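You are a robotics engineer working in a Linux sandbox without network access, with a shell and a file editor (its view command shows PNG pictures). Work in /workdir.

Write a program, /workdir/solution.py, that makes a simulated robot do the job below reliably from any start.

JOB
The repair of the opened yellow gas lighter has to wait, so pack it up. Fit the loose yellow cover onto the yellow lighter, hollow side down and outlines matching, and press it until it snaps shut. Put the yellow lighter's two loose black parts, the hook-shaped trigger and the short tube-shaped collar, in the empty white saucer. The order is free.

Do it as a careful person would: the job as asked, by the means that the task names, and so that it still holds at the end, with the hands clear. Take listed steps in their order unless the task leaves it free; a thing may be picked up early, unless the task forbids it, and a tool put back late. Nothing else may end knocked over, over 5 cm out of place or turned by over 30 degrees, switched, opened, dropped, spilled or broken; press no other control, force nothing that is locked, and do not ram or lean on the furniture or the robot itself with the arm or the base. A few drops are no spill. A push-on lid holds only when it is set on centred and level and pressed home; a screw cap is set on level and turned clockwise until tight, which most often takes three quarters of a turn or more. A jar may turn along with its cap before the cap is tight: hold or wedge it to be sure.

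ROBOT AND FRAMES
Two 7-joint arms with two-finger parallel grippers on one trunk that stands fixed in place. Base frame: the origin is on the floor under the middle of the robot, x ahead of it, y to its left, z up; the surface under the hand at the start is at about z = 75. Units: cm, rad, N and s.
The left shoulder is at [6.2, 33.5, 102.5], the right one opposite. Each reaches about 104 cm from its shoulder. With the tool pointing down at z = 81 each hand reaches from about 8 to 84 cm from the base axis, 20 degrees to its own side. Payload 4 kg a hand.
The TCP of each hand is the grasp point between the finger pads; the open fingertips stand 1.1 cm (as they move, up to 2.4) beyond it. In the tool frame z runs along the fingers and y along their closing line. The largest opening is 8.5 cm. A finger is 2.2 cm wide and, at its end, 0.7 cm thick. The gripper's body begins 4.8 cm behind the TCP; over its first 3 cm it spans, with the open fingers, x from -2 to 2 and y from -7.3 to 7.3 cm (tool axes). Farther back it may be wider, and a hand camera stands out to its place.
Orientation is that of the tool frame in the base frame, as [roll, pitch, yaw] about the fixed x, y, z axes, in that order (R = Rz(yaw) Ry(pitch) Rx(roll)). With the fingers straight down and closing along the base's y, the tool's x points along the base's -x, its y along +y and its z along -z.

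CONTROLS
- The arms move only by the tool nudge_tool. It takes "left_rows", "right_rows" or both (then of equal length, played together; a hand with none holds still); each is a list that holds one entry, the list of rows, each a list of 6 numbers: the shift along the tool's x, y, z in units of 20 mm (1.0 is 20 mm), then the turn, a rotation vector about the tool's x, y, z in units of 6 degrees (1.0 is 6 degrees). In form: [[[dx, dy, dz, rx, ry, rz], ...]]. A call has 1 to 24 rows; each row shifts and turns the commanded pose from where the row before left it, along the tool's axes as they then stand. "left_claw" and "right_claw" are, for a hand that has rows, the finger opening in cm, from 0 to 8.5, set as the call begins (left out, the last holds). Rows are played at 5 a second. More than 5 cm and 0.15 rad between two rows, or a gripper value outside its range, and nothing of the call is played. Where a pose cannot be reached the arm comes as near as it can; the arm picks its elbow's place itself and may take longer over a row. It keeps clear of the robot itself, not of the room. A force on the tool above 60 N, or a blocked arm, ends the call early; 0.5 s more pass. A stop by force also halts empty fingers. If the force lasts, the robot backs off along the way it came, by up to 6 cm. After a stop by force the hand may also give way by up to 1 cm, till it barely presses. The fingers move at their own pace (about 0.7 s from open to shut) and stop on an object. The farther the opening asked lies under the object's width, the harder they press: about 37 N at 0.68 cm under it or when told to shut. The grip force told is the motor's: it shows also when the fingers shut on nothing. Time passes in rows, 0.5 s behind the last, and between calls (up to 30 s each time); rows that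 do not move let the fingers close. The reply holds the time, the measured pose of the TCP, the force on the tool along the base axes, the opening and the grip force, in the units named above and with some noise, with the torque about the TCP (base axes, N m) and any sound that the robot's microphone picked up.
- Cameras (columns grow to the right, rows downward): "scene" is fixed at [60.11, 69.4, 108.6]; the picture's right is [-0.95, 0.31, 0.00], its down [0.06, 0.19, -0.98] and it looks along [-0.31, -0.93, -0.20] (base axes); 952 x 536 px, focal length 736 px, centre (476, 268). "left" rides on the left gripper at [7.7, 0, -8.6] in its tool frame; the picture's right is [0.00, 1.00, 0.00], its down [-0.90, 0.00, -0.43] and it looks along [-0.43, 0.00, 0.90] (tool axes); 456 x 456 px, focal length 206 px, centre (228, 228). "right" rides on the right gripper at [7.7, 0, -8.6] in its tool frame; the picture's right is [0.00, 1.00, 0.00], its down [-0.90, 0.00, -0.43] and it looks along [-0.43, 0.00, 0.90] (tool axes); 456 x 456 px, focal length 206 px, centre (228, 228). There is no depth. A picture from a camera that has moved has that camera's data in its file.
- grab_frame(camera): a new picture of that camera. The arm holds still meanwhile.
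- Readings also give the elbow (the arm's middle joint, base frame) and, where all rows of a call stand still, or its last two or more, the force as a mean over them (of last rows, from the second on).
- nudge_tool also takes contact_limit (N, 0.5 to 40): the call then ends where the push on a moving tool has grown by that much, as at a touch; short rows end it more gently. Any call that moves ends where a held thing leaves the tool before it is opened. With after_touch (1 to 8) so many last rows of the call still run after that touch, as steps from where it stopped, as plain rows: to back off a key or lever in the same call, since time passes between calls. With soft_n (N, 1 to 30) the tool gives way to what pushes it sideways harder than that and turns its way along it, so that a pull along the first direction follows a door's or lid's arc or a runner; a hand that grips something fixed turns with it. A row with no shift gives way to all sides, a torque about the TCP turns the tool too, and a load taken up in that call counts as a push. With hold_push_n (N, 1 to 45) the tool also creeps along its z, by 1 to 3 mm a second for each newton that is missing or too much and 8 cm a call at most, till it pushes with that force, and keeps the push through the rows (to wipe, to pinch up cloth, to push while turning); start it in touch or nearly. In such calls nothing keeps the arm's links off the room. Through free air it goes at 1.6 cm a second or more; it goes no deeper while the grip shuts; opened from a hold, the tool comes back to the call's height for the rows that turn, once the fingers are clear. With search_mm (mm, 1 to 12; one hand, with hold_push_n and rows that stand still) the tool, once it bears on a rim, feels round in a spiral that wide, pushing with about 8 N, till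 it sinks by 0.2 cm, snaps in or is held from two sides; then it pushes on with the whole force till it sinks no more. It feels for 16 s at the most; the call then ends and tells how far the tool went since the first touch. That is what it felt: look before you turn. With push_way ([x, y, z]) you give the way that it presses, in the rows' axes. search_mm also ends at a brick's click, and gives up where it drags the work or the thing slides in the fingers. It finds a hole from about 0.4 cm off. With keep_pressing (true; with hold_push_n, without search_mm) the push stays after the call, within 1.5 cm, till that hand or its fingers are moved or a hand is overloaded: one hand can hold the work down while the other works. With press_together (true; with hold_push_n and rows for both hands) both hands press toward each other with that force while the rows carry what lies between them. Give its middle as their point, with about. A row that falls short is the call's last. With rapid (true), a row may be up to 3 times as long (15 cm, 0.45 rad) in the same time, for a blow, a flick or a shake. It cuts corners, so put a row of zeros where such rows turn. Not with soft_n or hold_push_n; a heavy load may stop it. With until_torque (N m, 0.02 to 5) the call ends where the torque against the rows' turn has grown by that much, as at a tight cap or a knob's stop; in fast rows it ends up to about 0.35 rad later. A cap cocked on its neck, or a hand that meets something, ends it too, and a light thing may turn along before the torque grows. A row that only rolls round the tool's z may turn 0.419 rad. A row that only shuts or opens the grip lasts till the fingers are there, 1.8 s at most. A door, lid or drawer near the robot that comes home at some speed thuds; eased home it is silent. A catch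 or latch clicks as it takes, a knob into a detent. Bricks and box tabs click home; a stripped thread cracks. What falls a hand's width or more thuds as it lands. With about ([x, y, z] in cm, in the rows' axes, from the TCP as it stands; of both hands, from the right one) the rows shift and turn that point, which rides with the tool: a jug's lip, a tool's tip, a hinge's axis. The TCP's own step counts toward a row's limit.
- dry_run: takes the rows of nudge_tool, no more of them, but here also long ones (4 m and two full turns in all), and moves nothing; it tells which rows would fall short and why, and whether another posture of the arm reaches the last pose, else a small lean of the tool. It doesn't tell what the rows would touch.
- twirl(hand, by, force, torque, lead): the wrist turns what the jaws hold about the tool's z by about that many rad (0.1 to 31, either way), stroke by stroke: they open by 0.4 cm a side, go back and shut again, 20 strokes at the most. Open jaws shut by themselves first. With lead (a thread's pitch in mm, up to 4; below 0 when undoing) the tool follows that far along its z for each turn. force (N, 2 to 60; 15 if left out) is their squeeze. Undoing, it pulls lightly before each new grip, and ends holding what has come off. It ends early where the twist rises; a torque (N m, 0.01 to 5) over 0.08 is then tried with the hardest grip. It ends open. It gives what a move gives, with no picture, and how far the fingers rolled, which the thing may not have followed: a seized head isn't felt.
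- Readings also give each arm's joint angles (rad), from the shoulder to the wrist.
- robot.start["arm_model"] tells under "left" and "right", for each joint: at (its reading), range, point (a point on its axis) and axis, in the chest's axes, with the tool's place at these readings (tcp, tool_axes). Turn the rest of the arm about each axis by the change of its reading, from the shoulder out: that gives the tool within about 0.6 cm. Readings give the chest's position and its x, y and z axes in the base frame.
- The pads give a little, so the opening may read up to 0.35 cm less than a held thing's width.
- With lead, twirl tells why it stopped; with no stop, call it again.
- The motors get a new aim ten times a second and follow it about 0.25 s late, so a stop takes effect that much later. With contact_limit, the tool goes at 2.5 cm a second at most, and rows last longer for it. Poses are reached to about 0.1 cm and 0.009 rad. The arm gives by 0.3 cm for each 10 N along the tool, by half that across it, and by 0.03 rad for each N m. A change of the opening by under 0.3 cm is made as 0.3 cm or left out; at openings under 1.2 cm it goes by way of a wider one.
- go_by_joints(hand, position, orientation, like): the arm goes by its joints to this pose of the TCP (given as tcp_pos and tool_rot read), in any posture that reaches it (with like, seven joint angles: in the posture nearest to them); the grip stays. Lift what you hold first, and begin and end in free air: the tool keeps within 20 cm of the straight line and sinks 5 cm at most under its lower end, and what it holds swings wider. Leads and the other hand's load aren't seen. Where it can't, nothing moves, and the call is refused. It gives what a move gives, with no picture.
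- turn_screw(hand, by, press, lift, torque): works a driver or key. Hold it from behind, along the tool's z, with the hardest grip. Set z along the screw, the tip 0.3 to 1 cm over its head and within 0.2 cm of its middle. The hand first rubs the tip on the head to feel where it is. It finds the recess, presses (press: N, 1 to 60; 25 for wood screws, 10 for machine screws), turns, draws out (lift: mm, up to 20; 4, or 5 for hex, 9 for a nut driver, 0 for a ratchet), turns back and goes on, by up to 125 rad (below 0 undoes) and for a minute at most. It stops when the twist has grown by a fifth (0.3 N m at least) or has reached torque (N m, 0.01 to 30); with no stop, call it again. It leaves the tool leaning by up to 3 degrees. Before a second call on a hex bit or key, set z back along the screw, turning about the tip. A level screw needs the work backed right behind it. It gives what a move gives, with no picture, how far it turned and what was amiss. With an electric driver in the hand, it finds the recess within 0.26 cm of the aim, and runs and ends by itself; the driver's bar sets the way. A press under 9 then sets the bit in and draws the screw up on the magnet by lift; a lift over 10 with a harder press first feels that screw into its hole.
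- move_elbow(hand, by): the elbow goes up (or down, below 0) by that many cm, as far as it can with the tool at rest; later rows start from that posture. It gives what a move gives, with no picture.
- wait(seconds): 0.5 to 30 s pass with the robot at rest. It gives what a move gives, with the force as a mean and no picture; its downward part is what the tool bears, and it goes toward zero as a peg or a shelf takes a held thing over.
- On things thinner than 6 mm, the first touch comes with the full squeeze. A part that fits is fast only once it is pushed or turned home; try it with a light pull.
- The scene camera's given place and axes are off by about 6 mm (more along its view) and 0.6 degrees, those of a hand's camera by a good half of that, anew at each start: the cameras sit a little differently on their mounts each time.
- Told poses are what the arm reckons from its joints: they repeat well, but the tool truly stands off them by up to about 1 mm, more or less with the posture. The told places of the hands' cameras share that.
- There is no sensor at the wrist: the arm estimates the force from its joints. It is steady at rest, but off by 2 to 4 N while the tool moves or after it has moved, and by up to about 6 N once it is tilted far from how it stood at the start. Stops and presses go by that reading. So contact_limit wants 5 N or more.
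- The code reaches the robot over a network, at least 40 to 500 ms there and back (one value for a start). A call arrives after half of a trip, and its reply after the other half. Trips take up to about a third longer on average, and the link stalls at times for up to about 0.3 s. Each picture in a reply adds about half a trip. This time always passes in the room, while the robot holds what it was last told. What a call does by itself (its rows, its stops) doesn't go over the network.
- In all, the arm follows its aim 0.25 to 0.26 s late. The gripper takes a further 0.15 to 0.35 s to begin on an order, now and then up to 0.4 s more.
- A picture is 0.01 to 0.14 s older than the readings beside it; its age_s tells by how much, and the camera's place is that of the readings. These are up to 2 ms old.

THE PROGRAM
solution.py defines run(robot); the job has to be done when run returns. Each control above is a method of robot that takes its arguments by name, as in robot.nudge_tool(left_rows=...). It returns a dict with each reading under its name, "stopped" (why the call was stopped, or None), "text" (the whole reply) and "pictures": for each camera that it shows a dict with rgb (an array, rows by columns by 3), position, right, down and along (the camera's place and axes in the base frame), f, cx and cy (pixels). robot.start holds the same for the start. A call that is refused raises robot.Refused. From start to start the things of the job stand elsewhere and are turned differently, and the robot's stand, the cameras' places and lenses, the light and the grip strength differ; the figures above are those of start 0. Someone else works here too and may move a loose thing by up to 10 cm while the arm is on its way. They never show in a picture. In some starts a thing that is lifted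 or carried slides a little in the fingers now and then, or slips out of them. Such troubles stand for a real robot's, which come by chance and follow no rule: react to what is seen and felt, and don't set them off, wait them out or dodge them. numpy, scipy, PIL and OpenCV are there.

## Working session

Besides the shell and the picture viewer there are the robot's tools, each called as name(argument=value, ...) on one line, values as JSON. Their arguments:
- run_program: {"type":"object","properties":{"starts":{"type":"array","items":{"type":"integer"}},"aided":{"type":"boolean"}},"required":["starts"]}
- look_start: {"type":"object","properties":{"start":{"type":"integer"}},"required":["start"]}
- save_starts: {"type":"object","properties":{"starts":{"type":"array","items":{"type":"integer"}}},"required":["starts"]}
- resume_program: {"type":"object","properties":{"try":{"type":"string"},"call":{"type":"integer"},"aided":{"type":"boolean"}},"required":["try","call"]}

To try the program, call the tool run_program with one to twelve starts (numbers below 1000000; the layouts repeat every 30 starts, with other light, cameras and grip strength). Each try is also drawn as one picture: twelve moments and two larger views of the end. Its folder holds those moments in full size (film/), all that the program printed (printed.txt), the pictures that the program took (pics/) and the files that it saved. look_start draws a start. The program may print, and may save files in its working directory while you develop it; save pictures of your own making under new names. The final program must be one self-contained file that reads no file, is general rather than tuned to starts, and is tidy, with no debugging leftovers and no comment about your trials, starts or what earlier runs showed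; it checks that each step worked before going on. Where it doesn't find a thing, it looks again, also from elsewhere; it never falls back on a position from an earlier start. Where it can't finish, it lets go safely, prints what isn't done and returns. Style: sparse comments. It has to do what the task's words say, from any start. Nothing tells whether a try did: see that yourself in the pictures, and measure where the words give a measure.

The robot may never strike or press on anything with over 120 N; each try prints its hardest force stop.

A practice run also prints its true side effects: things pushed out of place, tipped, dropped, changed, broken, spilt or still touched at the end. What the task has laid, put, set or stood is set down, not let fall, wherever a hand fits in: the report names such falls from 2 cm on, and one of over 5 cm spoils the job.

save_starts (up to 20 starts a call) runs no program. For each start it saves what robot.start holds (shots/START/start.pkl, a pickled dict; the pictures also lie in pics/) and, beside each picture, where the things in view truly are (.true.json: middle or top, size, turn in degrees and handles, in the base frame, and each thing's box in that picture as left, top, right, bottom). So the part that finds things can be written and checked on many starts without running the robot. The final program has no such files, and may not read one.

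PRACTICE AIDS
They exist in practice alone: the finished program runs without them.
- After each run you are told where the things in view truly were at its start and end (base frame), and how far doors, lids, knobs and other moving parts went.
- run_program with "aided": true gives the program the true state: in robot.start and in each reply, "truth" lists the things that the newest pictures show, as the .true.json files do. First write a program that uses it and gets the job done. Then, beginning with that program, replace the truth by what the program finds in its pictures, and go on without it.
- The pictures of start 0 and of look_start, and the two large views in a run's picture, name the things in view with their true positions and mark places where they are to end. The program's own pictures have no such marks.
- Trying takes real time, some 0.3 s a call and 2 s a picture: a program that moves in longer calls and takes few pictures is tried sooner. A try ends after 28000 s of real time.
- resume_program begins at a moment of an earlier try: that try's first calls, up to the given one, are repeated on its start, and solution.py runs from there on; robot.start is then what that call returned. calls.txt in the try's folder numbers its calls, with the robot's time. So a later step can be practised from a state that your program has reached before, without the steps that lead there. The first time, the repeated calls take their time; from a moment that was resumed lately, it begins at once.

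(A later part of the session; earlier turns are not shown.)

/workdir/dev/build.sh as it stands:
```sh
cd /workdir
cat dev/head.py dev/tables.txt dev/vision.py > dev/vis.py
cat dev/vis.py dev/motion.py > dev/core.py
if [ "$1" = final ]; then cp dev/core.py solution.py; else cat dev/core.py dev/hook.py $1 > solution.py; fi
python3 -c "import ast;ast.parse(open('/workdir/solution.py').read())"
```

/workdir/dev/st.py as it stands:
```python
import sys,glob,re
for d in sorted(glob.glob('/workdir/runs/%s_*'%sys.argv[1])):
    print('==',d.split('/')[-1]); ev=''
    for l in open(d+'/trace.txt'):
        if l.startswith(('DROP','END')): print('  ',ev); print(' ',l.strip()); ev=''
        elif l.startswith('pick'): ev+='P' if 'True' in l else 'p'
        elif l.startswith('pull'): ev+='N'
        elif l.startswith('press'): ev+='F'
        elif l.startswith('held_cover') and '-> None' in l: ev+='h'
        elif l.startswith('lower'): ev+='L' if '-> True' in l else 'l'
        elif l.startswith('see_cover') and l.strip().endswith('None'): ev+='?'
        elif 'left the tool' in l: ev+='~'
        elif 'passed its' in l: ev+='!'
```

run_program(starts=[1000,1001,1002,1003,1012,1017], aided=true)

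```text
start 1000: the program ran to its end; ended at 283 s after 146 calls; force stops 0; side effects: none; picture: runs/055_start1000/film.png
truly, at the start (base frame, cm): gas lighter middle [38.1, 15.5, 75.7], turned 0.0 degrees; lighter trigger middle [38.6, 1.0, 75.4], turned -133.0 degrees; parts saucer middle [37.1, -29.2, 76.0], turned 34.0 degrees; lighter collar middle [69.0, 3.4, 75.9], turned -174.0 degrees; lighter cover middle [37.5, 28.7, 75.5], turned -90.0 degrees; ignition wire middle [35.5, 15.8, 76.1]; tape roll middle [62.2, 39.5, 76.3], turned -70.0 degrees; small screwdriver middle [62.5, 4.3, 75.8], turned 51.0 degrees; yellow lighter gas lever middle [31.6, 15.1, 76.1], slid to -0.0 (shut 0.0, open 0.4); yellow lighter flame lever middle [30.7, 13.8, 75.9], turned to 0.0 degrees (shut -14.0, open 14.0); nozzle insulator middle [58.7, 9.5, 75.4], turned -62.0 degrees; lace mat middle [65.0, 15.0, 75.0], its own corners [[52.6, 32.3, 75.0], [52.6, -2.4, 75.0], [77.4, -2.4, 75.0], [77.4, 32.3, 75.0]], 100% lying open; tweezers middle [55.5, 52.6, 75.4], turned -8.0 degrees; tweezer arm middle [55.0, 53.1, 75.4], turned to -0.0 degrees (shut 0.0, open 4.0); tape tile middle [68.5, 47.5, 75.1], turned -82.0 degrees; can cap middle [75.0, -38.0, 91.1], turned 110.0 degrees
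truly, at the end (base frame, cm): gas lighter middle [38.1, 15.2, 75.7], turned 1.0 degrees; lighter trigger middle [38.6, 1.0, 75.4], turned -133.0 degrees; parts saucer middle [37.1, -29.2, 76.0], turned 34.0 degrees; lighter collar middle [69.0, 3.4, 75.9], turned -174.0 degrees; lighter cover middle [32.5, 15.2, 76.4], turned 1.0 degrees; ignition wire middle [35.5, 15.5, 76.1]; gas hose middle [34.8, 15.2, 75.6]; nozzle insulator middle [58.7, 9.5, 75.4], turned -62.0 degrees; candle snuffer middle [53.6, -46.7, 76.6], turned -78.0 degrees; small screwdriver middle [62.5, 4.3, 75.8], turned 51.0 degrees; lace mat middle [65.0, 15.0, 75.0], its own corners [[52.6, 32.3, 75.0], [52.6, -2.4, 75.0], [77.4, -2.4, 75.0], [77.4, 32.3, 75.0]], 100% lying open; tape roll middle [62.2, 39.5, 76.3], turned -70.0 degrees; sponge middle [63.0, -51.0, 76.6]; tweezers middle [55.5, 52.6, 75.4], turned -8.0 degrees
truly, parts that move: yellow lighter gas lever slides from 0 (shut) to 4 (open) mm: -0 at the start, -0 to -0 on the way, -0 at the end; yellow lighter flame lever turns from -14 (shut) to 14 (open) degrees: 0 at the start, 0 to 0 on the way, 0 at the end; tweezer arm turns from 0 (shut) to 4 (open) degrees: -0 at the start, -0 to -0 on the way, -0 at the end; yellow lighter igniter button slides from 0 (shut) to 4 (open) mm: -0 at the start, -0 to -0 on the way, -0 at the end
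True

start 1001: the program ran to its end; ended at 226 s after 137 calls; force stops 0; side effects: none; picture: runs/055_start1001/film.png
truly, at the start (base frame, cm): gas lighter middle [43.1, 10.5, 75.7], turned 0.0 degrees; lighter trigger middle [36.3, -3.8, 75.4], turned -167.0 degrees; parts saucer middle [42.0, -27.3, 76.0], turned 22.0 degrees; lighter collar middle [74.0, -1.6, 75.9], turned -174.0 degrees; lighter cover middle [42.5, 23.7, 75.5], turned -90.0 degrees; ignition wire middle [40.5, 10.8, 76.1]; yellow lighter igniter button middle [37.7, 11.1, 75.9], slid to -0.0 (shut 0.0, open 0.4); gas hose middle [39.8, 10.5, 75.6]; yellow lighter gas lever middle [36.6, 10.1, 76.1], slid to -0.0 (shut 0.0, open 0.4); yellow lighter flame lever middle [35.7, 8.8, 75.9], turned to 0.0 degrees (shut -14.0, open 14.0); small screwdriver middle [67.5, -0.7, 75.8], turned 51.0 degrees; nozzle insulator middle [63.7, 4.5, 75.4], turned -62.0 degrees; tape roll middle [67.2, 34.5, 76.3], turned -70.0 degrees; lace mat middle [70.0, 10.0, 75.0], its own corners [[57.6, 27.3, 75.0], [57.6, -7.4, 75.0], [82.4, -7.4, 75.0], [82.4, 27.3, 75.0]], 100% lying open
truly, at the end (base frame, cm): gas lighter middle [43.2, 10.6, 75.7], turned 0.0 degrees; lighter trigger middle [36.3, -3.8, 75.4], turned -167.0 degrees; parts saucer middle [42.0, -27.3, 76.0], turned 22.0 degrees; lighter collar middle [74.0, -1.6, 75.9], turned -174.0 degrees; lighter cover middle [37.5, 10.6, 76.4], turned 0.0 degrees; ignition wire middle [40.6, 10.9, 76.1]; gas hose middle [39.8, 10.6, 75.6]; nozzle insulator middle [63.7, 4.5, 75.4], turned -62.0 degrees; small screwdriver middle [67.5, -0.7, 75.8], turned 51.0 degrees; lace mat middle [70.0, 10.0, 75.0], its own corners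 [[57.6, 27.3, 75.0], [57.6, -7.4, 75.0], [82.4, -7.4, 75.0], [82.4, 27.3, 75.0]], 100% lying open; tape roll middle [67.2, 34.5, 76.3], turned -70.0 degrees
truly, parts that move: yellow lighter igniter button slides from 0 (shut) to 4 (open) mm: -0 at the start, -0 to -0 on the way, -0 at the end; yellow lighter gas lever slides from 0 (shut) to 4 (open) mm: -0 at the start, -0 to -0 on the way, -0 at the end; yellow lighter flame lever turns from -14 (shut) to 14 (open) degrees: 0 at the start, 0 to 0 on the way, 0 at the end; tweezer arm turns from 0 (shut) to 4 (open) degrees: -0 at the start, -0 to -0 on the way, -0 at the end
True

start 1002: the program ran to its end; ended at 371 s after 179 calls; force stops 0; side effects: none; picture: runs/055_start1002/film.png
truly, at the start (base frame, cm): gas lighter middle [43.1, 5.5, 75.7], turned 0.0 degrees; lighter trigger middle [47.5, -2.1, 75.4], turned -102.0 degrees; parts saucer middle [50.2, -28.3, 76.0], turned 4.0 degrees; lighter collar middle [74.0, -6.6, 75.9], turned -174.0 degrees; lighter cover middle [42.5, 18.7, 75.5], turned -90.0 degrees; ignition wire middle [40.5, 5.8, 76.1]; gas hose middle [39.8, 5.5, 75.6]; yellow lighter igniter button middle [37.7, 6.1, 75.9], slid to -0.0 (shut 0.0, open 0.4); tape roll middle [67.2, 29.5, 76.3], turned -70.0 degrees; yellow lighter gas lever middle [36.6, 5.1, 76.1], slid to -0.0 (shut 0.0, open 0.4); yellow lighter flame lever middle [35.7, 3.8, 75.9], turned to 0.0 degrees (shut -14.0, open 14.0); lace mat middle [70.0, 5.0, 75.0], its own corners [[57.6, 22.3, 75.0], [57.6, -12.4, 75.0], [82.4, -12.4, 75.0], [82.4, 22.3, 75.0]], 100% lying open; tweezers middle [60.5, 42.6, 75.4], turned -8.0 degrees; tweezer arm middle [60.0, 43.1, 75.4],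 turned to -0.0 degrees (shut 0.0, open 4.0); small screwdriver middle [67.5, -5.7, 75.8], turned 51.0 degrees; tape tile middle [73.5, 37.5, 75.1], turned -82.0 degrees
truly, at the end (base frame, cm): gas lighter middle [43.2, 5.4, 75.7], turned 0.0 degrees; lighter trigger middle [47.5, -2.1, 75.4], turned -102.0 degrees; parts saucer middle [50.2, -28.3, 76.0], turned 4.0 degrees; lighter collar middle [74.0, -6.6, 75.9], turned -174.0 degrees; lighter cover middle [37.6, 5.4, 76.4], turned 0.0 degrees; ignition wire middle [40.6, 5.7, 76.1]; gas hose middle [39.9, 5.4, 75.6]; small screwdriver middle [67.5, -5.7, 75.8], turned 51.0 degrees; lace mat middle [70.0, 5.0, 75.0], its own corners [[57.6, 22.3, 75.0], [57.6, -12.4, 75.0], [82.4, -12.4, 75.0], [82.4, 22.3, 75.0]], 100% lying open; tape roll middle [67.2, 29.5, 76.3], turned -70.0 degrees; tweezers middle [60.5, 42.6, 75.4], turned -8.0 degrees; tweezer arm middle [60.0, 43.1, 75.4], turned to -0.0 degrees (shut 0.0, open 4.0)
truly, parts that move: yellow lighter igniter button slides from 0 (shut) to 4 (open) mm: -0 at the start, -0 to -0 on the way, -0 at the end; yellow lighter gas lever slides from 0 (shut) to 4 (open) mm: -0 at the start, -0 to -0 on the way, -0 at the end; yellow lighter flame lever turns from -14 (shut) to 14 (open) degrees: 0 at the start, 0 to 0 on the way, 0 at the end; tweezer arm turns from 0 (shut) to 4 (open) degrees: -0 at the start, -0 to -0 on the way, -0 at the end
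True

start 1003: the program ran to its end; ended at 252 s after 141 calls; force stops 0; side effects: none; picture: runs/055_start1003/film.png
truly, at the start (base frame, cm): gas lighter middle [43.1, 10.5, 75.7], turned 0.0 degrees; lighter trigger middle [31.0, -8.3, 75.4], turned -151.0 degrees; parts saucer middle [42.8, -25.7, 76.0], turned -51.0 degrees; lighter collar middle [74.0, -1.6, 75.9], turned -174.0 degrees; lighter cover middle [42.5, 23.7, 75.5], turned -90.0 degrees; ignition wire middle [40.5, 10.8, 76.1]; gas hose middle [39.8, 10.5, 75.6]; yellow lighter igniter button middle [37.7, 11.1, 75.9], slid to -0.0 (shut 0.0, open 0.4); yellow lighter gas lever middle [36.6, 10.1, 76.1], slid to -0.0 (shut 0.0, open 0.4); yellow lighter flame lever middle [35.7, 8.8, 75.9], turned to 0.0 degrees (shut -14.0, open 14.0); tape roll middle [67.2, 34.5, 76.3], turned -70.0 degrees; nozzle insulator middle [63.7, 4.5, 75.4], turned -62.0 degrees; lace mat middle [70.0, 10.0, 75.0], its own corners [[57.6, 27.3, 75.0], [57.6, -7.4, 75.0], [82.4, -7.4, 75.0], [82.4, 27.3, 75.0]], 100% lying open; small screwdriver middle [67.5, -0.7, 75.8], turned 51.0 degrees; tweezers middle [60.5, 47.6, 75.4], turned -8.0 degrees; can cap middle [80.0, -43.0, 91.1], turned 110.0 degrees
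truly, at the end (base frame, cm): gas lighter middle [43.3, 10.5, 75.7], turned -3.0 degrees; lighter trigger middle [31.0, -8.3, 75.4], turned -151.0 degrees; parts saucer middle [42.8, -25.7, 76.0], turned -51.0 degrees; lighter collar middle [74.0, -1.6, 75.9], turned -174.0 degrees; lighter cover middle [37.7, 10.8, 76.4], turned -3.0 degrees; ignition wire middle [40.7, 11.0, 76.1]; gas hose middle [39.9, 10.7, 75.6]; nozzle insulator middle [63.7, 4.5, 75.4], turned -62.0 degrees; small screwdriver middle [67.5, -0.7, 75.8], turned 51.0 degrees; lace mat middle [70.0, 10.0, 75.0], its own corners [[57.6, 27.3, 75.0], [57.6, -7.4, 75.0], [82.4, -7.4, 75.0], [82.4, 27.3, 75.0]], 100% lying open; candle snuffer middle [58.6, -51.7, 76.6], turned -78.0 degrees; tape roll middle [67.2, 34.5, 76.3], turned -70.0 degrees; tweezers middle [60.5, 47.6, 75.4], turned -8.0 degrees; tweezer arm middle [60.0, 48.1, 75.4], turned to -0.0 degrees (shut 0.0, open 4.0)
truly, parts that move: yellow lighter igniter button slides from 0 (shut) to 4 (open) mm: -0 at the start, -0 to -0 on the way, -0 at the end; yellow lighter gas lever slides from 0 (shut) to 4 (open) mm: -0 at the start, -0 to -0 on the way, -0 at the end; yellow lighter flame lever turns from -14 (shut) to 14 (open) degrees: 0 at the start, 0 to 0 on the way, 0 at the end; tweezer arm turns from 0 (shut) to 4 (open) degrees: -0 at the start, -0 to -0 on the way, -0 at the end
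True

start 1012: the program ran to its end; ended at 225 s after 135 calls; force stops 0; side effects: none; picture: runs/055_start1012/film.png
truly, at the start (base frame, cm): gas lighter middle [46.3, 7.6, 75.7], turned 178.0 degrees; lighter trigger middle [51.4, -0.2, 75.4], turned 53.0 degrees; parts saucer middle [44.0, -19.6, 76.0], turned -73.0 degrees; lighter collar middle [79.0, -1.6, 75.9], turned -174.0 degrees; lighter cover middle [47.5, 23.7, 75.5], turned -90.0 degrees; tape roll middle [72.2, 34.5, 76.3], turned -70.0 degrees; tweezers middle [65.5, 47.6, 75.4], turned -8.0 degrees; yellow lighter flame lever middle [53.8, 9.0, 75.9], turned to 0.0 degrees (shut -14.0, open 14.0); tweezer arm middle [65.0, 48.1, 75.4], turned to -0.0 degrees (shut 0.0, open 4.0); yellow lighter gas lever middle [52.8, 7.7, 76.1], slid to -0.0 (shut 0.0, open 0.4); gas hose middle [49.6, 7.5, 75.7]; ignition wire middle [48.9, 7.2, 76.1]; tape tile middle [78.5, 42.5, 75.1], turned -82.0 degrees; pliers middle [64.8, 56.2, 75.8], turned -22.0 degrees; lace mat middle [75.0, 10.0, 75.0], its own corners [[62.6, 27.3, 75.0], [62.6, -7.4, 75.0], [87.4, -7.4, 75.0], [87.4, 27.3, 75.0]], 100% lying open; small screwdriver middle [72.5, -0.7, 75.8], turned 51.0 degrees
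truly, at the end (base frame, cm): gas lighter middle [46.2, 7.5, 75.7], turned 176.0 degrees; lighter trigger middle [45.7, -1.0, 75.4], turned 51.0 degrees; parts saucer middle [44.0, -19.6, 76.0], turned -73.0 degrees; lighter collar middle [79.0, -1.6, 75.9], turned -174.0 degrees; ignition wire middle [48.8, 7.0, 76.1]; gas hose middle [49.6, 7.3, 75.7]; lighter cover middle [51.8, 7.2, 76.4], turned 176.0 degrees; small screwdriver middle [72.5, -0.7, 75.8], turned 51.0 degrees; lace mat middle [75.0, 10.0, 75.0], its own corners [[62.6, 27.3, 75.0], [62.6, -7.4, 75.0], [87.4, -7.4, 75.0], [87.4, 27.3, 75.0]], 100% lying open; tape roll middle [72.2, 34.5, 76.3], turned -70.0 degrees; spare slide catch middle [86.0, 12.4, 75.3], turned 16.0 degrees; candle snuffer middle [63.6, -51.7, 76.6], turned -78.0 degrees; tweezers middle [65.5, 47.6, 75.4], turned -8.0 degrees; tweezer arm middle [65.0, 48.1, 75.4], turned to -0.0 degrees (shut 0.0, open 4.0)
truly, parts that move: yellow lighter flame lever turns from -14 (shut) to 14 (open) degrees: 0 at the start, 0 to 0 on the way, 0 at the end; tweezer arm turns from 0 (shut) to 4 (open) degrees: -0 at the start, -0 to -0 on the way, -0 at the end; yellow lighter gas lever slides from 0 (shut) to 4 (open) mm: -0 at the start, -0 to -0 on the way, -0 at the end; yellow lighter igniter button slides from 0 (shut) to 4 (open) mm: -0 at the start, -0 to -0 on the way, -0 at the end
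True

start 1017: the program ran to its end; ended at 184 s after 103 calls; force stops 0; side effects: none; picture: runs/055_start1017/film.png
truly, at the start (base frame, cm): gas lighter middle [40.2, 7.3, 75.7], turned 34.0 degrees; lighter trigger middle [48.8, 25.0, 75.4], turned 147.0 degrees; parts saucer middle [48.9, -19.8, 76.0], turned -74.0 degrees; lighter collar middle [74.0, 3.4, 75.9], turned -174.0 degrees; small screwdriver middle [67.5, 4.3, 75.8], turned 51.0 degrees; lighter cover middle [42.5, 28.7, 75.5], turned -90.0 degrees; yellow lighter flame lever middle [35.0, 1.7, 75.9], turned to 0.0 degrees (shut -14.0, open 14.0); ignition wire middle [37.9, 6.0, 76.1]; yellow lighter gas lever middle [35.0, 3.3, 76.1], slid to -0.0 (shut 0.0, open 0.4); gas hose middle [37.5, 5.3, 75.6]; yellow lighter igniter button middle [35.4, 4.8, 75.9], slid to -0.0 (shut 0.0, open 0.4); nozzle insulator middle [63.7, 9.5, 75.4], turned -62.0 degrees; tape roll middle [67.2, 39.5, 76.3], turned -70.0 degrees; can cap middle [80.0, -38.0, 91.1], turned 110.0 degrees; lace mat middle [70.0, 15.0, 75.0], its own corners [[57.6, 32.3, 75.0], [57.6, -2.4, 75.0], [82.4, -2.4, 75.0], [82.4, 32.3, 75.0]], 100% lying open; butane can middle [80.0, -38.0, 82.8], turned 110.0 degrees
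truly, at the end (base frame, cm): gas lighter middle [40.3, 7.1, 75.7], turned 34.0 degrees; lighter trigger middle [48.8, 25.0, 75.4], turned 147.0 degrees; parts saucer middle [48.9, -19.8, 76.0], turned -74.0 degrees; lighter collar middle [74.0, 3.4, 75.9], turned -174.0 degrees; lighter cover middle [35.6, 4.0, 76.4], turned 34.0 degrees; ignition wire middle [37.9, 5.9, 76.1]; gas hose middle [37.5, 5.2, 75.6]; nozzle insulator middle [63.7, 9.5, 75.4], turned -62.0 degrees; small screwdriver middle [67.5, 4.3, 75.8], turned 51.0 degrees; candle snuffer middle [58.6, -46.7, 76.6], turned -78.0 degrees; lace mat middle [70.0, 15.0, 75.0], its own corners [[57.6, 32.3, 75.0], [57.6, -2.4, 75.0], [82.4, -2.4, 75.0], [82.4, 32.3, 75.0]], 100% lying open; sponge middle [68.0, -51.0, 76.6]; spray bottle trigger middle [74.7, -60.1, 97.5], turned to -0.0 degrees (shut 0.0, open 20.0)
truly, parts that move: yellow lighter flame lever turns from -14 (shut) to 14 (open) degrees: 0 at the start, 0 to 0 on the way, 0 at the end; yellow lighter gas lever slides from 0 (shut) to 4 (open) mm: -0 at the start, -0 to -0 on the way, -0 at the end; yellow lighter igniter button slides from 0 (shut) to 4 (open) mm: -0 at the start, -0 to -0 on the way, -0 at the end; tweezer arm turns from 0 (shut) to 4 (open) degrees: -0 at the start, -0 to -0 on the way, -0 at the end; spray bottle trigger turns from 0 (shut) to 20 (open) degrees: -0 at the start, -0 to -0 on the way, -0 at the end
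True
```

```bash
cd /workdir && python3 dev/st.py 055 | paste -s -d'\n' | sed ':a;N;$!ba;s/\n   \([^\n]*\)\n/  => \1\n/g'
```

```text
== 055_start1000  => P
  DROP -2.4 t73 ghter[38.1, 15.5, 75.7]/0.0/0 cover[31.4, 13.4, 76.3]/-1.0/26  => PhP
  DROP -2.8 t131 ghter[38.1, 15.4, 75.7]/1.0/0 cover[31.0, 13.2, 76.5]/12.0/24  => PhP~P
  DROP 1.5 t210 ghter[38.1, 15.2, 75.7]/1.0/0 cover[31.7, 17.0, 76.2]/1.0/21  => PhPL
  END True t280 ghter[38.1, 15.2, 75.7]/1.0/0 cover[32.5, 15.2, 76.4]/1.0/0
== 055_start1001  => P
  DROP 3.1 t66 ghter[43.1, 10.5, 75.7]/0.0/0 cover[35.9, 13.5, 76.1]/-7.0/19  => PP
  DROP 2.3 t114 ghter[43.1, 10.5, 75.7]/0.0/0 cover[35.8, 13.0, 76.2]/-3.0/23  => PhP
  DROP 0.6 t163 ghter[43.1, 10.6, 75.7]/0.0/0 cover[37.0, 12.0, 76.2]/3.0/21  => PPL
  END True t224 ghter[43.2, 10.6, 75.7]/0.0/0 cover[37.5, 10.6, 76.4]/0.0/0
== 055_start1002  => P~P~PPP
  DROP -3.1 t170 ghter[43.1, 5.4, 75.7]/0.0/0 cover[35.0, 3.5, 76.3]/2.0/25  => PhP~
  DROP 0.9 t236 ghter[43.1, 5.4, 75.7]/0.0/0 cover[36.8, 5.8, 76.6]/-3.0/9  => P~P
  DROP 0.8 t279 ghter[43.1, 5.4, 75.7]/0.0/0 cover[37.1, 6.7, 76.2]/2.0/21  => PPLF
  END True t367 ghter[43.2, 5.4, 75.7]/0.0/0 cover[37.6, 5.4, 76.4]/0.0/0
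== 055_start1003  => P
  DROP 2.9 t70 ghter[43.1, 10.5, 75.7]/0.0/0 cover[35.8, 12.8, 76.3]/-2.0/24  => P~P~P
  DROP 1.6 t130 ghter[43.2, 10.8, 75.7]/-1.0/0 cover[37.0, 13.0, 76.2]/5.0/21  => PhP
  DROP -0.4 t184 ghter[43.2, 11.0, 75.7]/-1.0/0 cover[37.5, 10.2, 76.6]/2.0/30  => PhPL
  END True t250 ghter[43.3, 10.5, 75.7]/-3.0/0 cover[37.7, 10.8, 76.4]/-3.0/0
== 055_start1012  => P
  DROP -0.6 t68 ghter[46.3, 7.6, 75.7]/178.0/0 cover[51.5, 6.1, 76.3]/177.0/22  => PhP
  DROP 2.7 t117 ghter[46.3, 7.6, 75.7]/177.0/0 cover[50.4, 10.1, 76.3]/-178.0/25  => PhP
  DROP -0.7 t165 ghter[46.3, 7.6, 75.7]/177.0/0 cover[51.8, 5.5, 76.2]/175.0/21  => PhPL
  END True t223 ghter[46.2, 7.5, 75.7]/176.0/0 cover[51.8, 7.2, 76.4]/176.0/0
== 055_start1017  => P~P~
  DROP -0.6 t95 ghter[40.2, 7.3, 75.7]/34.0/0 cover[35.8, 3.7, 76.7]/31.0/2  => P
  DROP 0.7 t121 ghter[40.2, 7.2, 75.7]/34.0/0 cover[34.9, 4.5, 76.6]/29.0/9  => P
  DROP 0.2 t145 ghter[40.2, 7.3, 75.7]/35.0/0 cover[35.1, 4.4, 76.6]/32.0/9  => PL
  END True t182 ghter[40.3, 7.1, 75.7]/34.0/0 cover[35.6, 4.0, 76.4]/34.0/0
```

```bash
cd /workdir && sh dev/build.sh final && cp solution.py dev/final_v5.py && awk 'length>120' solution.py; grep -n "truth\|pickle\|open(" solution.py; wc -l solution.py
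```

```text
309:def is_open(view, frame):
331:            if share > needed and is_open(view, fitted) == (name == 'lighter'):
343:    if is_open(view, lighter) or (cover is not None and distance(cover, lighter) > 5):
349:    return cover if share > 0.3 and not is_open(view, cover) else None
1049 solution.py
```

run_program(starts=[470,471,472,473,474,475,476,477,478,479])

```text
start 470: the program ran to its end; ended at 213 s after 103 calls; force stops 0; side effects: none; picture: runs/056_start470/film.png
truly, at the start (base frame, cm): gas lighter middle [42.4, 9.3, 75.7], turned -5.0 degrees; lighter trigger middle [47.0, -6.8, 75.4], turned -90.0 degrees; parts saucer middle [45.3, -24.8, 76.0], turned -81.0 degrees; lighter collar middle [74.0, -1.6, 75.9], turned -174.0 degrees; lighter cover middle [42.5, 23.7, 75.5], turned -90.0 degrees; small screwdriver middle [67.5, -0.7, 75.8], turned 51.0 degrees; ignition wire middle [39.8, 9.9, 76.1]; spare screw middle [66.5, 26.4, 75.2], turned -133.0 degrees; yellow lighter gas lever middle [35.8, 9.5, 76.1], slid to -0.0 (shut 0.0, open 0.4); tape roll middle [67.2, 34.5, 76.3], turned -70.0 degrees; yellow lighter flame lever middle [34.8, 8.3, 75.9], turned to 0.0 degrees (shut -14.0, open 14.0); nozzle insulator middle [63.7, 4.5, 75.4], turned -62.0 degrees; tweezers middle [60.5, 47.6, 75.4], turned -8.0 degrees; candle snuffer middle [58.6, -51.7, 76.6], turned -78.0 degrees; tweezer arm middle [60.0, 48.1, 75.4], turned to -0.0 degrees (shut 0.0, open 4.0); lace mat middle [70.0, 10.0, 75.0], its own corners [[57.6, 27.3, 75.0], [57.6, -7.4, 75.0], [82.4, -7.4, 75.0], [82.4, 27.3, 75.0]], 100% lying open
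truly, at the end (base frame, cm): gas lighter middle [42.4, 9.4, 75.7], turned -4.0 degrees; lighter trigger middle [45.5, -26.1, 76.0], turned -87.0 degrees; parts saucer middle [45.3, -24.8, 76.0], turned -81.0 degrees; lighter collar middle [44.7, -22.6, 76.4], turned -162.0 degrees; candle snuffer middle [58.6, -51.7, 76.6], turned -78.0 degrees
truly, parts that move: yellow lighter gas lever slides from 0 (shut) to 4 (open) mm: -0 at the start, -0 to -0 on the way, -0 at the end; yellow lighter flame lever turns from -14 (shut) to 14 (open) degrees: 0 at the start, 0 to 0 on the way, 0 at the end; tweezer arm turns from 0 (shut) to 4 (open) degrees: -0 at the start, -0 to -0 on the way, -0 at the end; yellow lighter igniter button slides from 0 (shut) to 4 (open) mm: -0 at the start, -0 to -0 on the way, -0 at the end

start 471: the program ran to its end; ended at 193 s after 104 calls; force stops 0; side effects: none; picture: runs/056_start471/film.png
truly, at the start (base frame, cm): gas lighter middle [42.5, 2.9, 75.7], turned 20.0 degrees; lighter trigger middle [44.5, -8.9, 75.4], turned -31.0 degrees; parts saucer middle [42.4, -41.2, 76.0], turned 51.0 degrees; lighter collar middle [74.0, -6.6, 75.9], turned -174.0 degrees; lighter cover middle [42.5, 18.7, 75.5], turned -90.0 degrees; ignition wire middle [39.9, 2.3, 76.1]; tape roll middle [67.2, 29.5, 76.3], turned -70.0 degrees; gas hose middle [39.3, 1.7, 75.6]; yellow lighter igniter button middle [37.2, 1.6, 75.9], slid to -0.0 (shut 0.0, open 0.4); nozzle insulator middle [63.7, -0.5, 75.4], turned -62.0 degrees; yellow lighter gas lever middle [36.5, 0.3, 76.1], slid to -0.0 (shut 0.0, open 0.4); lace mat middle [70.0, 5.0, 75.0], its own corners [[57.6, 22.3, 75.0], [57.6, -12.4, 75.0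], [82.4, -12.4, 75.0], [82.4, 22.3, 75.0]], 100% lying open; yellow lighter flame lever middle [36.0, -1.3, 75.9], turned to 0.0 degrees (shut -14.0, open 14.0); tweezers middle [60.5, 42.6, 75.4], turned -8.0 degrees; tweezer arm middle [60.0, 43.1, 75.4], turned to -0.0 degrees (shut 0.0, open 4.0); small screwdriver middle [67.5, -5.7, 75.8], turned 51.0 degrees
truly, at the end (base frame, cm): gas lighter middle [42.5, 2.8, 75.7], turned 20.0 degrees; lighter trigger middle [41.2, -42.9, 76.0], turned -113.0 degrees; parts saucer middle [42.3, -41.4, 76.0], turned 52.0 degrees; lighter collar middle [42.6, -40.1, 76.4], turned 168.0 degrees; pliers middle [59.8, 51.2, 75.8], turned -22.0 degrees; tweezers middle [60.5, 42.6, 75.4], turned -8.0 degrees; candle snuffer middle [58.6, -56.7, 76.6], turned -78.0 degrees; tweezer arm middle [60.0, 43.1, 75.4], turned to -0.0 degrees (shut 0.0, open 4.0)
truly, parts that move: yellow lighter igniter button slides from 0 (shut) to 4 (open) mm: -0 at the start, -0 to -0 on the way, -0 at the end; yellow lighter gas lever slides from 0 (shut) to 4 (open) mm: -0 at the start, -0 to -0 on the way, -0 at the end; yellow lighter flame lever turns from -14 (shut) to 14 (open) degrees: 0 at the start, 0 to 0 on the way, 0 at the end; tweezer arm turns from 0 (shut) to 4 (open) degrees: -0 at the start, -0 to -0 on the way, -0 at the end

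start 472: the program ran to its end; ended at 254 s after 143 calls; force stops 0; side effects: none; picture: runs/056_start472/film.png
truly, at the start (base frame, cm): gas lighter middle [46.3, 7.6, 75.7], turned 178.0 degrees; lighter trigger middle [51.4, -0.2, 75.4], turned 53.0 degrees; parts saucer middle [44.0, -19.6, 76.0], turned -73.0 degrees; lighter collar middle [79.0, -1.6, 75.9], turned -174.0 degrees; lighter cover middle [47.5, 23.7, 75.5], turned -90.0 degrees; yellow lighter flame lever middle [53.8, 9.0, 75.9], turned to 0.0 degrees (shut -14.0, open 14.0); ignition wire middle [48.9, 7.2, 76.1]; gas hose middle [49.6, 7.5, 75.7]; nozzle insulator middle [68.7, 4.5, 75.4], turned -62.0 degrees; small screwdriver middle [72.5, -0.7, 75.8], turned 51.0 degrees; tape roll middle [72.2, 34.5, 76.3], turned -70.0 degrees; lace mat middle [75.0, 10.0, 75.0], its own corners [[62.6, 27.3, 75.0], [62.6, -7.4, 75.0], [87.4, -7.4, 75.0], [87.4, 27.3, 75.0]], 100% lying open; can cap middle [85.0, -43.0, 91.1], turned 110.0 degrees; tweezers middle [65.5, 47.6, 75.4], turned -8.0 degrees; tweezer arm middle [65.0, 48.1, 75.4], turned to -0.0 degrees (shut 0.0, open 4.0); candle snuffer middle [63.6, -51.7, 76.6], turned -78.0 degrees
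truly, at the end (base frame, cm): gas lighter middle [46.2, 8.3, 75.7], turned 175.0 degrees; lighter trigger middle [44.3, -20.8, 76.0], turned 99.0 degrees; parts saucer middle [44.0, -19.6, 76.0], turned -73.0 degrees; lighter collar middle [42.8, -17.8, 76.4], turned -159.0 degrees; candle snuffer middle [63.6, -51.7, 76.6], turned -78.0 degrees; tweezers middle [65.5, 47.6, 75.4], turned -8.0 degrees; pliers middle [64.8, 56.2, 75.8], turned -22.0 degrees; tweezer arm middle [65.0, 48.1, 75.4], turned to -0.0 degrees (shut 0.0, open 4.0)
truly, parts that move: yellow lighter flame lever turns from -14 (shut) to 14 (open) degrees: 0 at the start, 0 to 0 on the way, 0 at the end; tweezer arm turns from 0 (shut) to 4 (open) degrees: -0 at the start, -0 to -0 on the way, -0 at the end; yellow lighter gas lever slides from 0 (shut) to 4 (open) mm: -0 at the start, -0 to -0 on the way, -0 at the end; yellow lighter igniter button slides from 0 (shut) to 4 (open) mm: -0 at the start, -0 to -0 on the way, -0 at the end

start 473: the program ran to its end; ended at 221 s after 105 calls; force stops 0; side effects: none; picture: runs/056_start473/film.png
truly, at the start (base frame, cm): gas lighter middle [43.1, 10.5, 75.7], turned 0.0 degrees; lighter trigger middle [39.9, 2.7, 75.4], turned -112.0 degrees; parts saucer middle [42.4, -24.9, 76.0], turned 36.0 degrees; lighter collar middle [74.0, -1.6, 75.9], turned -174.0 degrees; lighter cover middle [42.5, 23.7, 75.5], turned -90.0 degrees; ignition wire middle [40.5, 10.8, 76.1]; gas hose middle [39.8, 10.5, 75.6]; yellow lighter igniter button middle [37.7, 11.1, 75.9], slid to -0.0 (shut 0.0, open 0.4); yellow lighter gas lever middle [36.6, 10.1, 76.1], slid to -0.0 (shut 0.0, open 0.4); yellow lighter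 flame lever middle [35.7, 8.8, 75.9], turned to 0.0 degrees (shut -14.0, open 14.0); nozzle insulator middle [63.7, 4.5, 75.4], turned -62.0 degrees; tape roll middle [67.2, 34.5, 76.3], turned -70.0 degrees; lace mat middle [70.0, 10.0, 75.0], its own corners [[57.6, 27.3, 75.0], [57.6, -7.4, 75.0], [82.4, -7.4, 75.0], [82.4, 27.3, 75.0]], 100% lying open; small screwdriver middle [67.5, -0.7, 75.8], turned 51.0 degrees; tweezers middle [60.5, 47.6, 75.4], turned -8.0 degrees; tweezer arm middle [60.0, 48.1, 75.4], turned to -0.0 degrees (shut 0.0, open 4.0)
truly, at the end (base frame, cm): gas lighter middle [43.2, 10.4, 75.7], turned 0.0 degrees; lighter trigger middle [42.7, -26.6, 76.0], turned -87.0 degrees; parts saucer middle [42.4, -25.0, 76.0], turned 36.0 degrees; lighter collar middle [41.7, -23.7, 76.4], turned -165.0 degrees; candle snuffer middle [58.6, -51.7, 76.6], turned -78.0 degrees; tweezers middle [60.5, 47.6, 75.4], turned -8.0 degrees; pliers middle [59.8, 56.2, 75.8], turned -22.0 degrees; tweezer arm middle [60.0, 48.1, 75.4], turned to -0.0 degrees (shut 0.0, open 4.0)
truly, parts that move: yellow lighter igniter button slides from 0 (shut) to 4 (open) mm: -0 at the start, -0 to -0 on the way, -0 at the end; yellow lighter gas lever slides from 0 (shut) to 4 (open) mm: -0 at the start, -0 to -0 on the way, -0 at the end; yellow lighter flame lever turns from -14 (shut) to 14 (open) degrees: 0 at the start, 0 to 0 on the way, 0 at the end; tweezer arm turns from 0 (shut) to 4 (open) degrees: -0 at the start, -0 to -0 on the way, -0 at the end

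start 474: the program ran to its end; ended at 192 s after 104 calls; force stops 0; side effects: none; picture: runs/056_start474/film.png
truly, at the start (base frame, cm): gas lighter middle [48.1, 5.5, 75.7], turned 0.0 degrees; lighter trigger middle [54.2, -1.0, 75.4], turned -114.0 degrees; parts saucer middle [51.5, -35.3, 76.0], turned 48.0 degrees; lighter collar middle [79.0, -6.6, 75.9], turned -174.0 degrees; ignition wire middle [45.5, 5.8, 76.1]; yellow lighter igniter button middle [42.7, 6.1, 75.9], slid to -0.0 (shut 0.0, open 0.4); yellow lighter gas lever middle [41.6, 5.1, 76.1], slid to -0.0 (shut 0.0, open 0.4); gas hose middle [44.8, 5.5, 75.6]; yellow lighter flame lever middle [40.7, 3.8, 75.9], turned to 0.0 degrees (shut -14.0, open 14.0); lighter cover middle [47.5, 18.7, 75.5], turned -90.0 degrees; can cap middle [85.0, -48.0, 91.1], turned 110.0 degrees; small screwdriver middle [72.5, -5.7, 75.8], turned 51.0 degrees; candle snuffer middle [63.6, -56.6, 76.6], turned -78.0 degrees; butane can middle [85.0, -48.0, 82.8], turned 110.0 degrees; nozzle insulator middle [68.7, -0.5, 75.4], turned -62.0 degrees; sponge middle [73.0, -61.0, 76.6]
truly, at the end (base frame, cm): gas lighter middle [48.2, 5.5, 75.7], turned 0.0 degrees; lighter trigger middle [51.1, -37.8, 76.0], turned -103.0 degrees; parts saucer middle [51.4, -35.7, 76.0], turned 49.0 degrees; lighter collar middle [50.7, -34.8, 76.4], turned 178.0 degrees; candle snuffer middle [63.6, -56.6, 76.6], turned -78.0 degrees
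truly, parts that move: yellow lighter igniter button slides from 0 (shut) to 4 (open) mm: -0 at the start, -0 to -0 on the way, -0 at the end; yellow lighter gas lever slides from 0 (shut) to 4 (open) mm: -0 at the start, -0 to -0 on the way, -0 at the end; yellow lighter flame lever turns from -14 (shut) to 14 (open) degrees: 0 at the start, 0 to 0 on the way, 0 at the end; tweezer arm turns from 0 (shut) to 4 (open) degrees: -0 at the start, -0 to -0 on the way, -0 at the end

start 475: the program ran to its end; ended at 196 s after 108 calls; force stops 0; side effects: none; picture: runs/056_start475/film.png
truly, at the start (base frame, cm): gas lighter middle [48.1, 5.5, 75.7], turned 0.0 degrees; lighter trigger middle [53.9, -2.4, 75.4], turned -43.0 degrees; parts saucer middle [43.6, -30.7, 76.0], turned 138.0 degrees; lighter collar middle [79.0, -6.6, 75.9], turned -174.0 degrees; lighter cover middle [47.5, 18.7, 75.5], turned -90.0 degrees; ignition wire middle [45.5, 5.8, 76.1]; gas hose middle [44.8, 5.5, 75.6]; yellow lighter gas lever middle [41.6, 5.1, 76.1], slid to -0.0 (shut 0.0, open 0.4); yellow lighter flame lever middle [40.7, 3.8, 75.9], turned to 0.0 degrees (shut -14.0, open 14.0); tape roll middle [72.2, 29.5, 76.3], turned -70.0 degrees; nozzle insulator middle [68.7, -0.5, 75.4], turned -62.0 degrees; tweezers middle [65.5, 42.6, 75.4], turned -8.0 degrees; tweezer arm middle [65.0, 43.1, 75.4], turned to -0.0 degrees (shut 0.0, open 4.0); small screwdriver middle [72.5, -5.7, 75.8], turned 51.0 degrees; lace mat middle [75.0, 5.0, 75.0], its own corners [[62.6, 22.3, 75.0], [62.6, -12.4, 75.0], [87.4, -12.4, 75.0], [87.4, 22.3, 75.0]], 100% lying open; tape tile middle [78.5, 37.5, 75.1], turned -82.0 degrees
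truly, at the end (base frame, cm): gas lighter middle [48.2, 5.4, 75.7], turned 0.0 degrees; lighter trigger middle [43.4, -32.5, 76.0], turned -94.0 degrees; parts saucer middle [43.6, -30.8, 76.0], turned 139.0 degrees; lighter collar middle [42.6, -30.1, 76.3], turned -171.0 degrees; pliers middle [64.8, 51.2, 75.8], turned -22.0 degrees; tweezers middle [65.5, 42.6, 75.4], turned -8.0 degrees; candle snuffer middle [63.6, -56.7, 76.6], turned -78.0 degrees; tweezer arm middle [65.0, 43.1, 75.4], turned to -0.0 degrees (shut 0.0, open 4.0)
truly, parts that move: yellow lighter gas lever slides from 0 (shut) to 4 (open) mm: -0 at the start, -0 to -0 on the way, -0 at the end; yellow lighter flame lever turns from -14 (shut) to 14 (open) degrees: 0 at the start, 0 to 0 on the way, 0 at the end; tweezer arm turns from 0 (shut) to 4 (open) degrees: -0 at the start, -0 to -0 on the way, -0 at the end; yellow lighter igniter button slides from 0 (shut) to 4 (open) mm: -0 at the start, -0 to -0 on the way, -0 at the end

start 476: the program ran to its end; ended at 287 s after 152 calls; force stops 0; side effects: none; picture: runs/056_start476/film.png
truly, at the start (base frame, cm): gas lighter middle [41.0, 13.4, 75.7], turned 13.0 degrees; lighter trigger middle [36.0, -2.7, 75.4], turned -160.0 degrees; parts saucer middle [45.6, -26.2, 76.0], turned -71.0 degrees; lighter collar middle [74.0, 3.4, 75.9], turned -174.0 degrees; lighter cover middle [42.5, 28.7, 75.5], turned -90.0 degrees; ignition wire middle [38.4, 13.1, 76.1]; gas hose middle [37.7, 12.6, 75.6]; yellow lighter gas lever middle [34.7, 11.5, 76.1], slid to -0.0 (shut 0.0, open 0.4); nozzle insulator middle [63.7, 9.5, 75.4], turned -62.0 degrees; yellow lighter flame lever middle [34.2,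 10.0, 75.9], turned to 0.0 degrees (shut -14.0, open 14.0); lace mat middle [70.0, 15.0, 75.0], its own corners [[57.6, 32.3, 75.0], [57.6, -2.4, 75.0], [82.4, -2.4, 75.0], [82.4, 32.3, 75.0]], 100% lying open; small screwdriver middle [67.5, 4.3, 75.8], turned 51.0 degrees; tape roll middle [67.2, 39.5, 76.3], turned -70.0 degrees; spare slide catch middle [81.0, 17.4, 75.3], turned 16.0 degrees; tweezers middle [60.5, 52.6, 75.4], turned -8.0 degrees; tweezer arm middle [60.0, 53.1, 75.4], turned to -0.0 degrees (shut 0.0, open 4.0)
truly, at the end (base frame, cm): gas lighter middle [41.1, 13.3, 75.7], turned 13.0 degrees; lighter trigger middle [45.2, -27.8, 76.0], turned 89.0 degrees; parts saucer middle [45.6, -26.3, 76.0], turned -71.0 degrees; lighter collar middle [44.2, -24.4, 76.6], turned 11.0 degrees; candle snuffer middle [58.6, -46.7, 76.6], turned -78.0 degrees; tweezers middle [60.5, 52.6, 75.4], turned -8.0 degrees; tweezer arm middle [60.0, 53.1, 75.4], turned to -0.0 degrees (shut 0.0, open 4.0); pliers middle [59.8, 61.2, 75.8], turned -22.0 degrees
truly, parts that move: yellow lighter gas lever slides from 0 (shut) to 4 (open) mm: -0 at the start, -0 to -0 on the way, -0 at the end; yellow lighter flame lever turns from -14 (shut) to 14 (open) degrees: 0 at the start, 0 to 0 on the way, 0 at the end; tweezer arm turns from 0 (shut) to 4 (open) degrees: -0 at the start, -0 to -0 on the way, -0 at the end; yellow lighter igniter button slides from 0 (shut) to 4 (open) mm: -0 at the start, -0 to -0 on the way, -0 at the end

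start 477: the program ran to its end; ended at 217 s after 104 calls; force stops 0; side effects: none; picture: runs/056_start477/film.png
truly, at the start (base frame, cm): gas lighter middle [40.2, 7.3, 75.7], turned 34.0 degrees; lighter trigger middle [48.8, 25.0, 75.4], turned 147.0 degrees; parts saucer middle [48.9, -19.8, 76.0], turned -74.0 degrees; lighter collar middle [74.0, 3.4, 75.9], turned -174.0 degrees; lighter cover middle [42.5, 28.7, 75.5], turned -90.0 degrees; tape roll middle [67.2, 39.5, 76.3], turned -70.0 degrees; small screwdriver middle [67.5, 4.3, 75.8], turned 51.0 degrees; yellow lighter flame lever middle [35.0, 1.7, 75.9], turned to 0.0 degrees (shut -14.0, open 14.0); yellow lighter gas lever middle [35.0, 3.3, 76.1], slid to -0.0 (shut 0.0, open 0.4); tweezers middle [60.5, 52.6, 75.4], turned -8.0 degrees; ignition wire middle [37.9, 6.0, 76.1]; gas hose middle [37.5, 5.3, 75.6]; tweezer arm middle [60.0, 53.1, 75.4], turned to -0.0 degrees (shut 0.0, open 4.0); yellow lighter igniter button middle [35.4, 4.8, 75.9], slid to -0.0 (shut 0.0, open 0.4); can cap middle [80.0, -38.0, 91.1], turned 110.0 degrees; nozzle insulator middle [63.7, 9.5, 75.4], turned -62.0 degrees
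truly, at the end (base frame, cm): gas lighter middle [40.2, 7.1, 75.7], turned 34.0 degrees; lighter trigger middle [48.8, -21.4, 76.0], turned 97.0 degrees; parts saucer middle [48.9, -19.8, 76.0], turned -74.0 degrees; lighter collar middle [47.9, -18.6, 76.3], turned -159.0 degrees; candle snuffer middle [58.6, -46.7, 76.6], turned -78.0 degrees; tweezers middle [60.5, 52.6, 75.4], turned -8.0 degrees; tweezer arm middle [60.0, 53.1, 75.4], turned to -0.0 degrees (shut 0.0, open 4.0)
truly, parts that move: yellow lighter flame lever turns from -14 (shut) to 14 (open) degrees: 0 at the start, 0 to 0 on the way, 0 at the end; yellow lighter gas lever slides from 0 (shut) to 4 (open) mm: -0 at the start, -0 to -0 on the way, -0 at the end; tweezer arm turns from 0 (shut) to 4 (open) degrees: -0 at the start, -0 to -0 on the way, -0 at the end; yellow lighter igniter button slides from 0 (shut) to 4 (open) mm: -0 at the start, -0 to -0 on the way, -0 at the end

start 478: the program ran to its end; ended at 235 s after 126 calls; force stops 0; side effects: none; picture: runs/056_start478/film.png
truly, at the start (base frame, cm): gas lighter middle [43.1, 5.5, 75.7], turned 0.0 degrees; lighter trigger middle [45.3, -3.4, 75.4], turned 88.0 degrees; parts saucer middle [36.9, -33.1, 76.0], turned 20.0 degrees; lighter collar middle [74.0, -6.6, 75.9], turned -174.0 degrees; lighter cover middle [42.5, 18.7, 75.5], turned -90.0 degrees; ignition wire middle [40.5, 5.8, 76.1]; yellow lighter igniter button middle [37.7, 6.1, 75.9], slid to -0.0 (shut 0.0, open 0.4); gas hose middle [39.8, 5.5, 75.6]; yellow lighter gas lever middle [36.6, 5.1, 76.1], slid to -0.0 (shut 0.0, open 0.4); yellow lighter flame lever middle [35.7, 3.8, 75.9], turned to 0.0 degrees (shut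 -14.0, open 14.0); small screwdriver middle [67.5, -5.7, 75.8], turned 51.0 degrees; tape roll middle [67.2, 29.5, 76.3], turned -70.0 degrees; can cap middle [80.0, -48.0, 91.1], turned 110.0 degrees; nozzle insulator middle [63.7, -0.5, 75.4], turned -62.0 degrees; tweezers middle [60.5, 42.6, 75.4], turned -8.0 degrees; lace mat middle [70.0, 5.0, 75.0], its own corners [[57.6, 22.3, 75.0], [57.6, -12.4, 75.0], [82.4, -12.4, 75.0], [82.4, 22.3, 75.0]], 100% lying open
truly, at the end (base frame, cm): gas lighter middle [43.3, 5.4, 75.7], turned 1.0 degrees; lighter trigger middle [36.7, -34.7, 76.0], turned 83.0 degrees; parts saucer middle [36.9, -33.2, 76.0], turned 20.0 degrees; lighter collar middle [36.5, -31.4, 76.4], turned -178.0 degrees; pliers middle [59.8, 51.2, 75.8], turned -22.0 degrees; tweezers middle [60.5, 42.6, 75.4], turned -8.0 degrees; candle snuffer middle [58.6, -56.7, 76.6], turned -78.0 degrees; tweezer arm middle [60.0, 43.1, 75.4], turned to -0.0 degrees (shut 0.0, open 4.0)
truly, parts that move: yellow lighter igniter button slides from 0 (shut) to 4 (open) mm: -0 at the start, -0 to -0 on the way, -0 at the end; yellow lighter gas lever slides from 0 (shut) to 4 (open) mm: -0 at the start, -0 to -0 on the way, -0 at the end; yellow lighter flame lever turns from -14 (shut) to 14 (open) degrees: 0 at the start, 0 to 0 on the way, 0 at the end; tweezer arm turns from 0 (shut) to 4 (open) degrees: -0 at the start, -0 to -0 on the way, -0 at the end

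start 479: the program ran to its end; ended at 313 s after 169 calls; force stops 0; side effects: none; picture: runs/056_start479/film.png
truly, at the start (base frame, cm): gas lighter middle [38.1, 5.5, 75.7], turned 0.0 degrees; lighter trigger middle [35.6, -3.6, 75.4], turned 140.0 degrees; parts saucer middle [33.5, -17.3, 76.0], turned -173.0 degrees; lighter collar middle [69.0, -6.6, 75.9], turned -174.0 degrees; small screwdriver middle [62.5, -5.7, 75.8], turned 51.0 degrees; lighter cover middle [37.5, 18.7, 75.5], turned -90.0 degrees; tape roll middle [62.2, 29.5, 76.3], turned -70.0 degrees; nozzle insulator middle [58.7, -0.5, 75.4], turned -62.0 degrees; tweezers middle [55.5, 42.6, 75.4], turned -8.0 degrees; tweezer arm middle [55.0, 43.1, 75.4], turned to -0.0 degrees (shut 0.0, open 4.0); tape strip middle [66.6, 35.4, 75.3], turned -82.0 degrees; tape strip middle [66.4, 37.2, 75.3], turned -82.0 degrees; ignition wire middle [35.5, 5.8, 76.1]; gas hose middle [34.8, 5.5, 75.6]; tape tile middle [68.5, 37.5, 75.1], turned -82.0 degrees; yellow lighter gas lever middle [31.6, 5.1, 76.1], slid to -0.0 (shut 0.0, open 0.4)
truly, at the end (base frame, cm): gas lighter middle [38.2, 5.5, 75.7], turned 0.0 degrees; lighter trigger middle [34.7, -19.8, 76.0], turned 107.0 degrees; parts saucer middle [34.0, -17.8, 76.0], turned -174.0 degrees; lighter collar middle [34.3, -17.3, 76.3], turned -153.0 degrees; pliers middle [54.8, 51.2, 75.8], turned -22.0 degrees; tweezers middle [55.5, 42.6, 75.4], turned -8.0 degrees; candle snuffer middle [53.6, -56.7, 76.6], turned -78.0 degrees; tweezer arm middle [55.0, 43.1, 75.4], turned to -0.0 degrees (shut 0.0, open 4.0); tape roll middle [62.2, 29.5, 76.3], turned -70.0 degrees
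truly, parts that move: tweezer arm turns from 0 (shut) to 4 (open) degrees: -0 at the start, -0 to -0 on the way, -0 at the end; yellow lighter gas lever slides from 0 (shut) to 4 (open) mm: -0 at the start, -0 to -0 on the way, -0 at the end; yellow lighter flame lever turns from -14 (shut) to 14 (open) degrees: 0 at the start, 0 to 0 on the way, 0 at the end; yellow lighter igniter button slides from 0 (shut) to 4 (open) mm: -0 at the start, -0 to -0 on the way, -0 at the end
```

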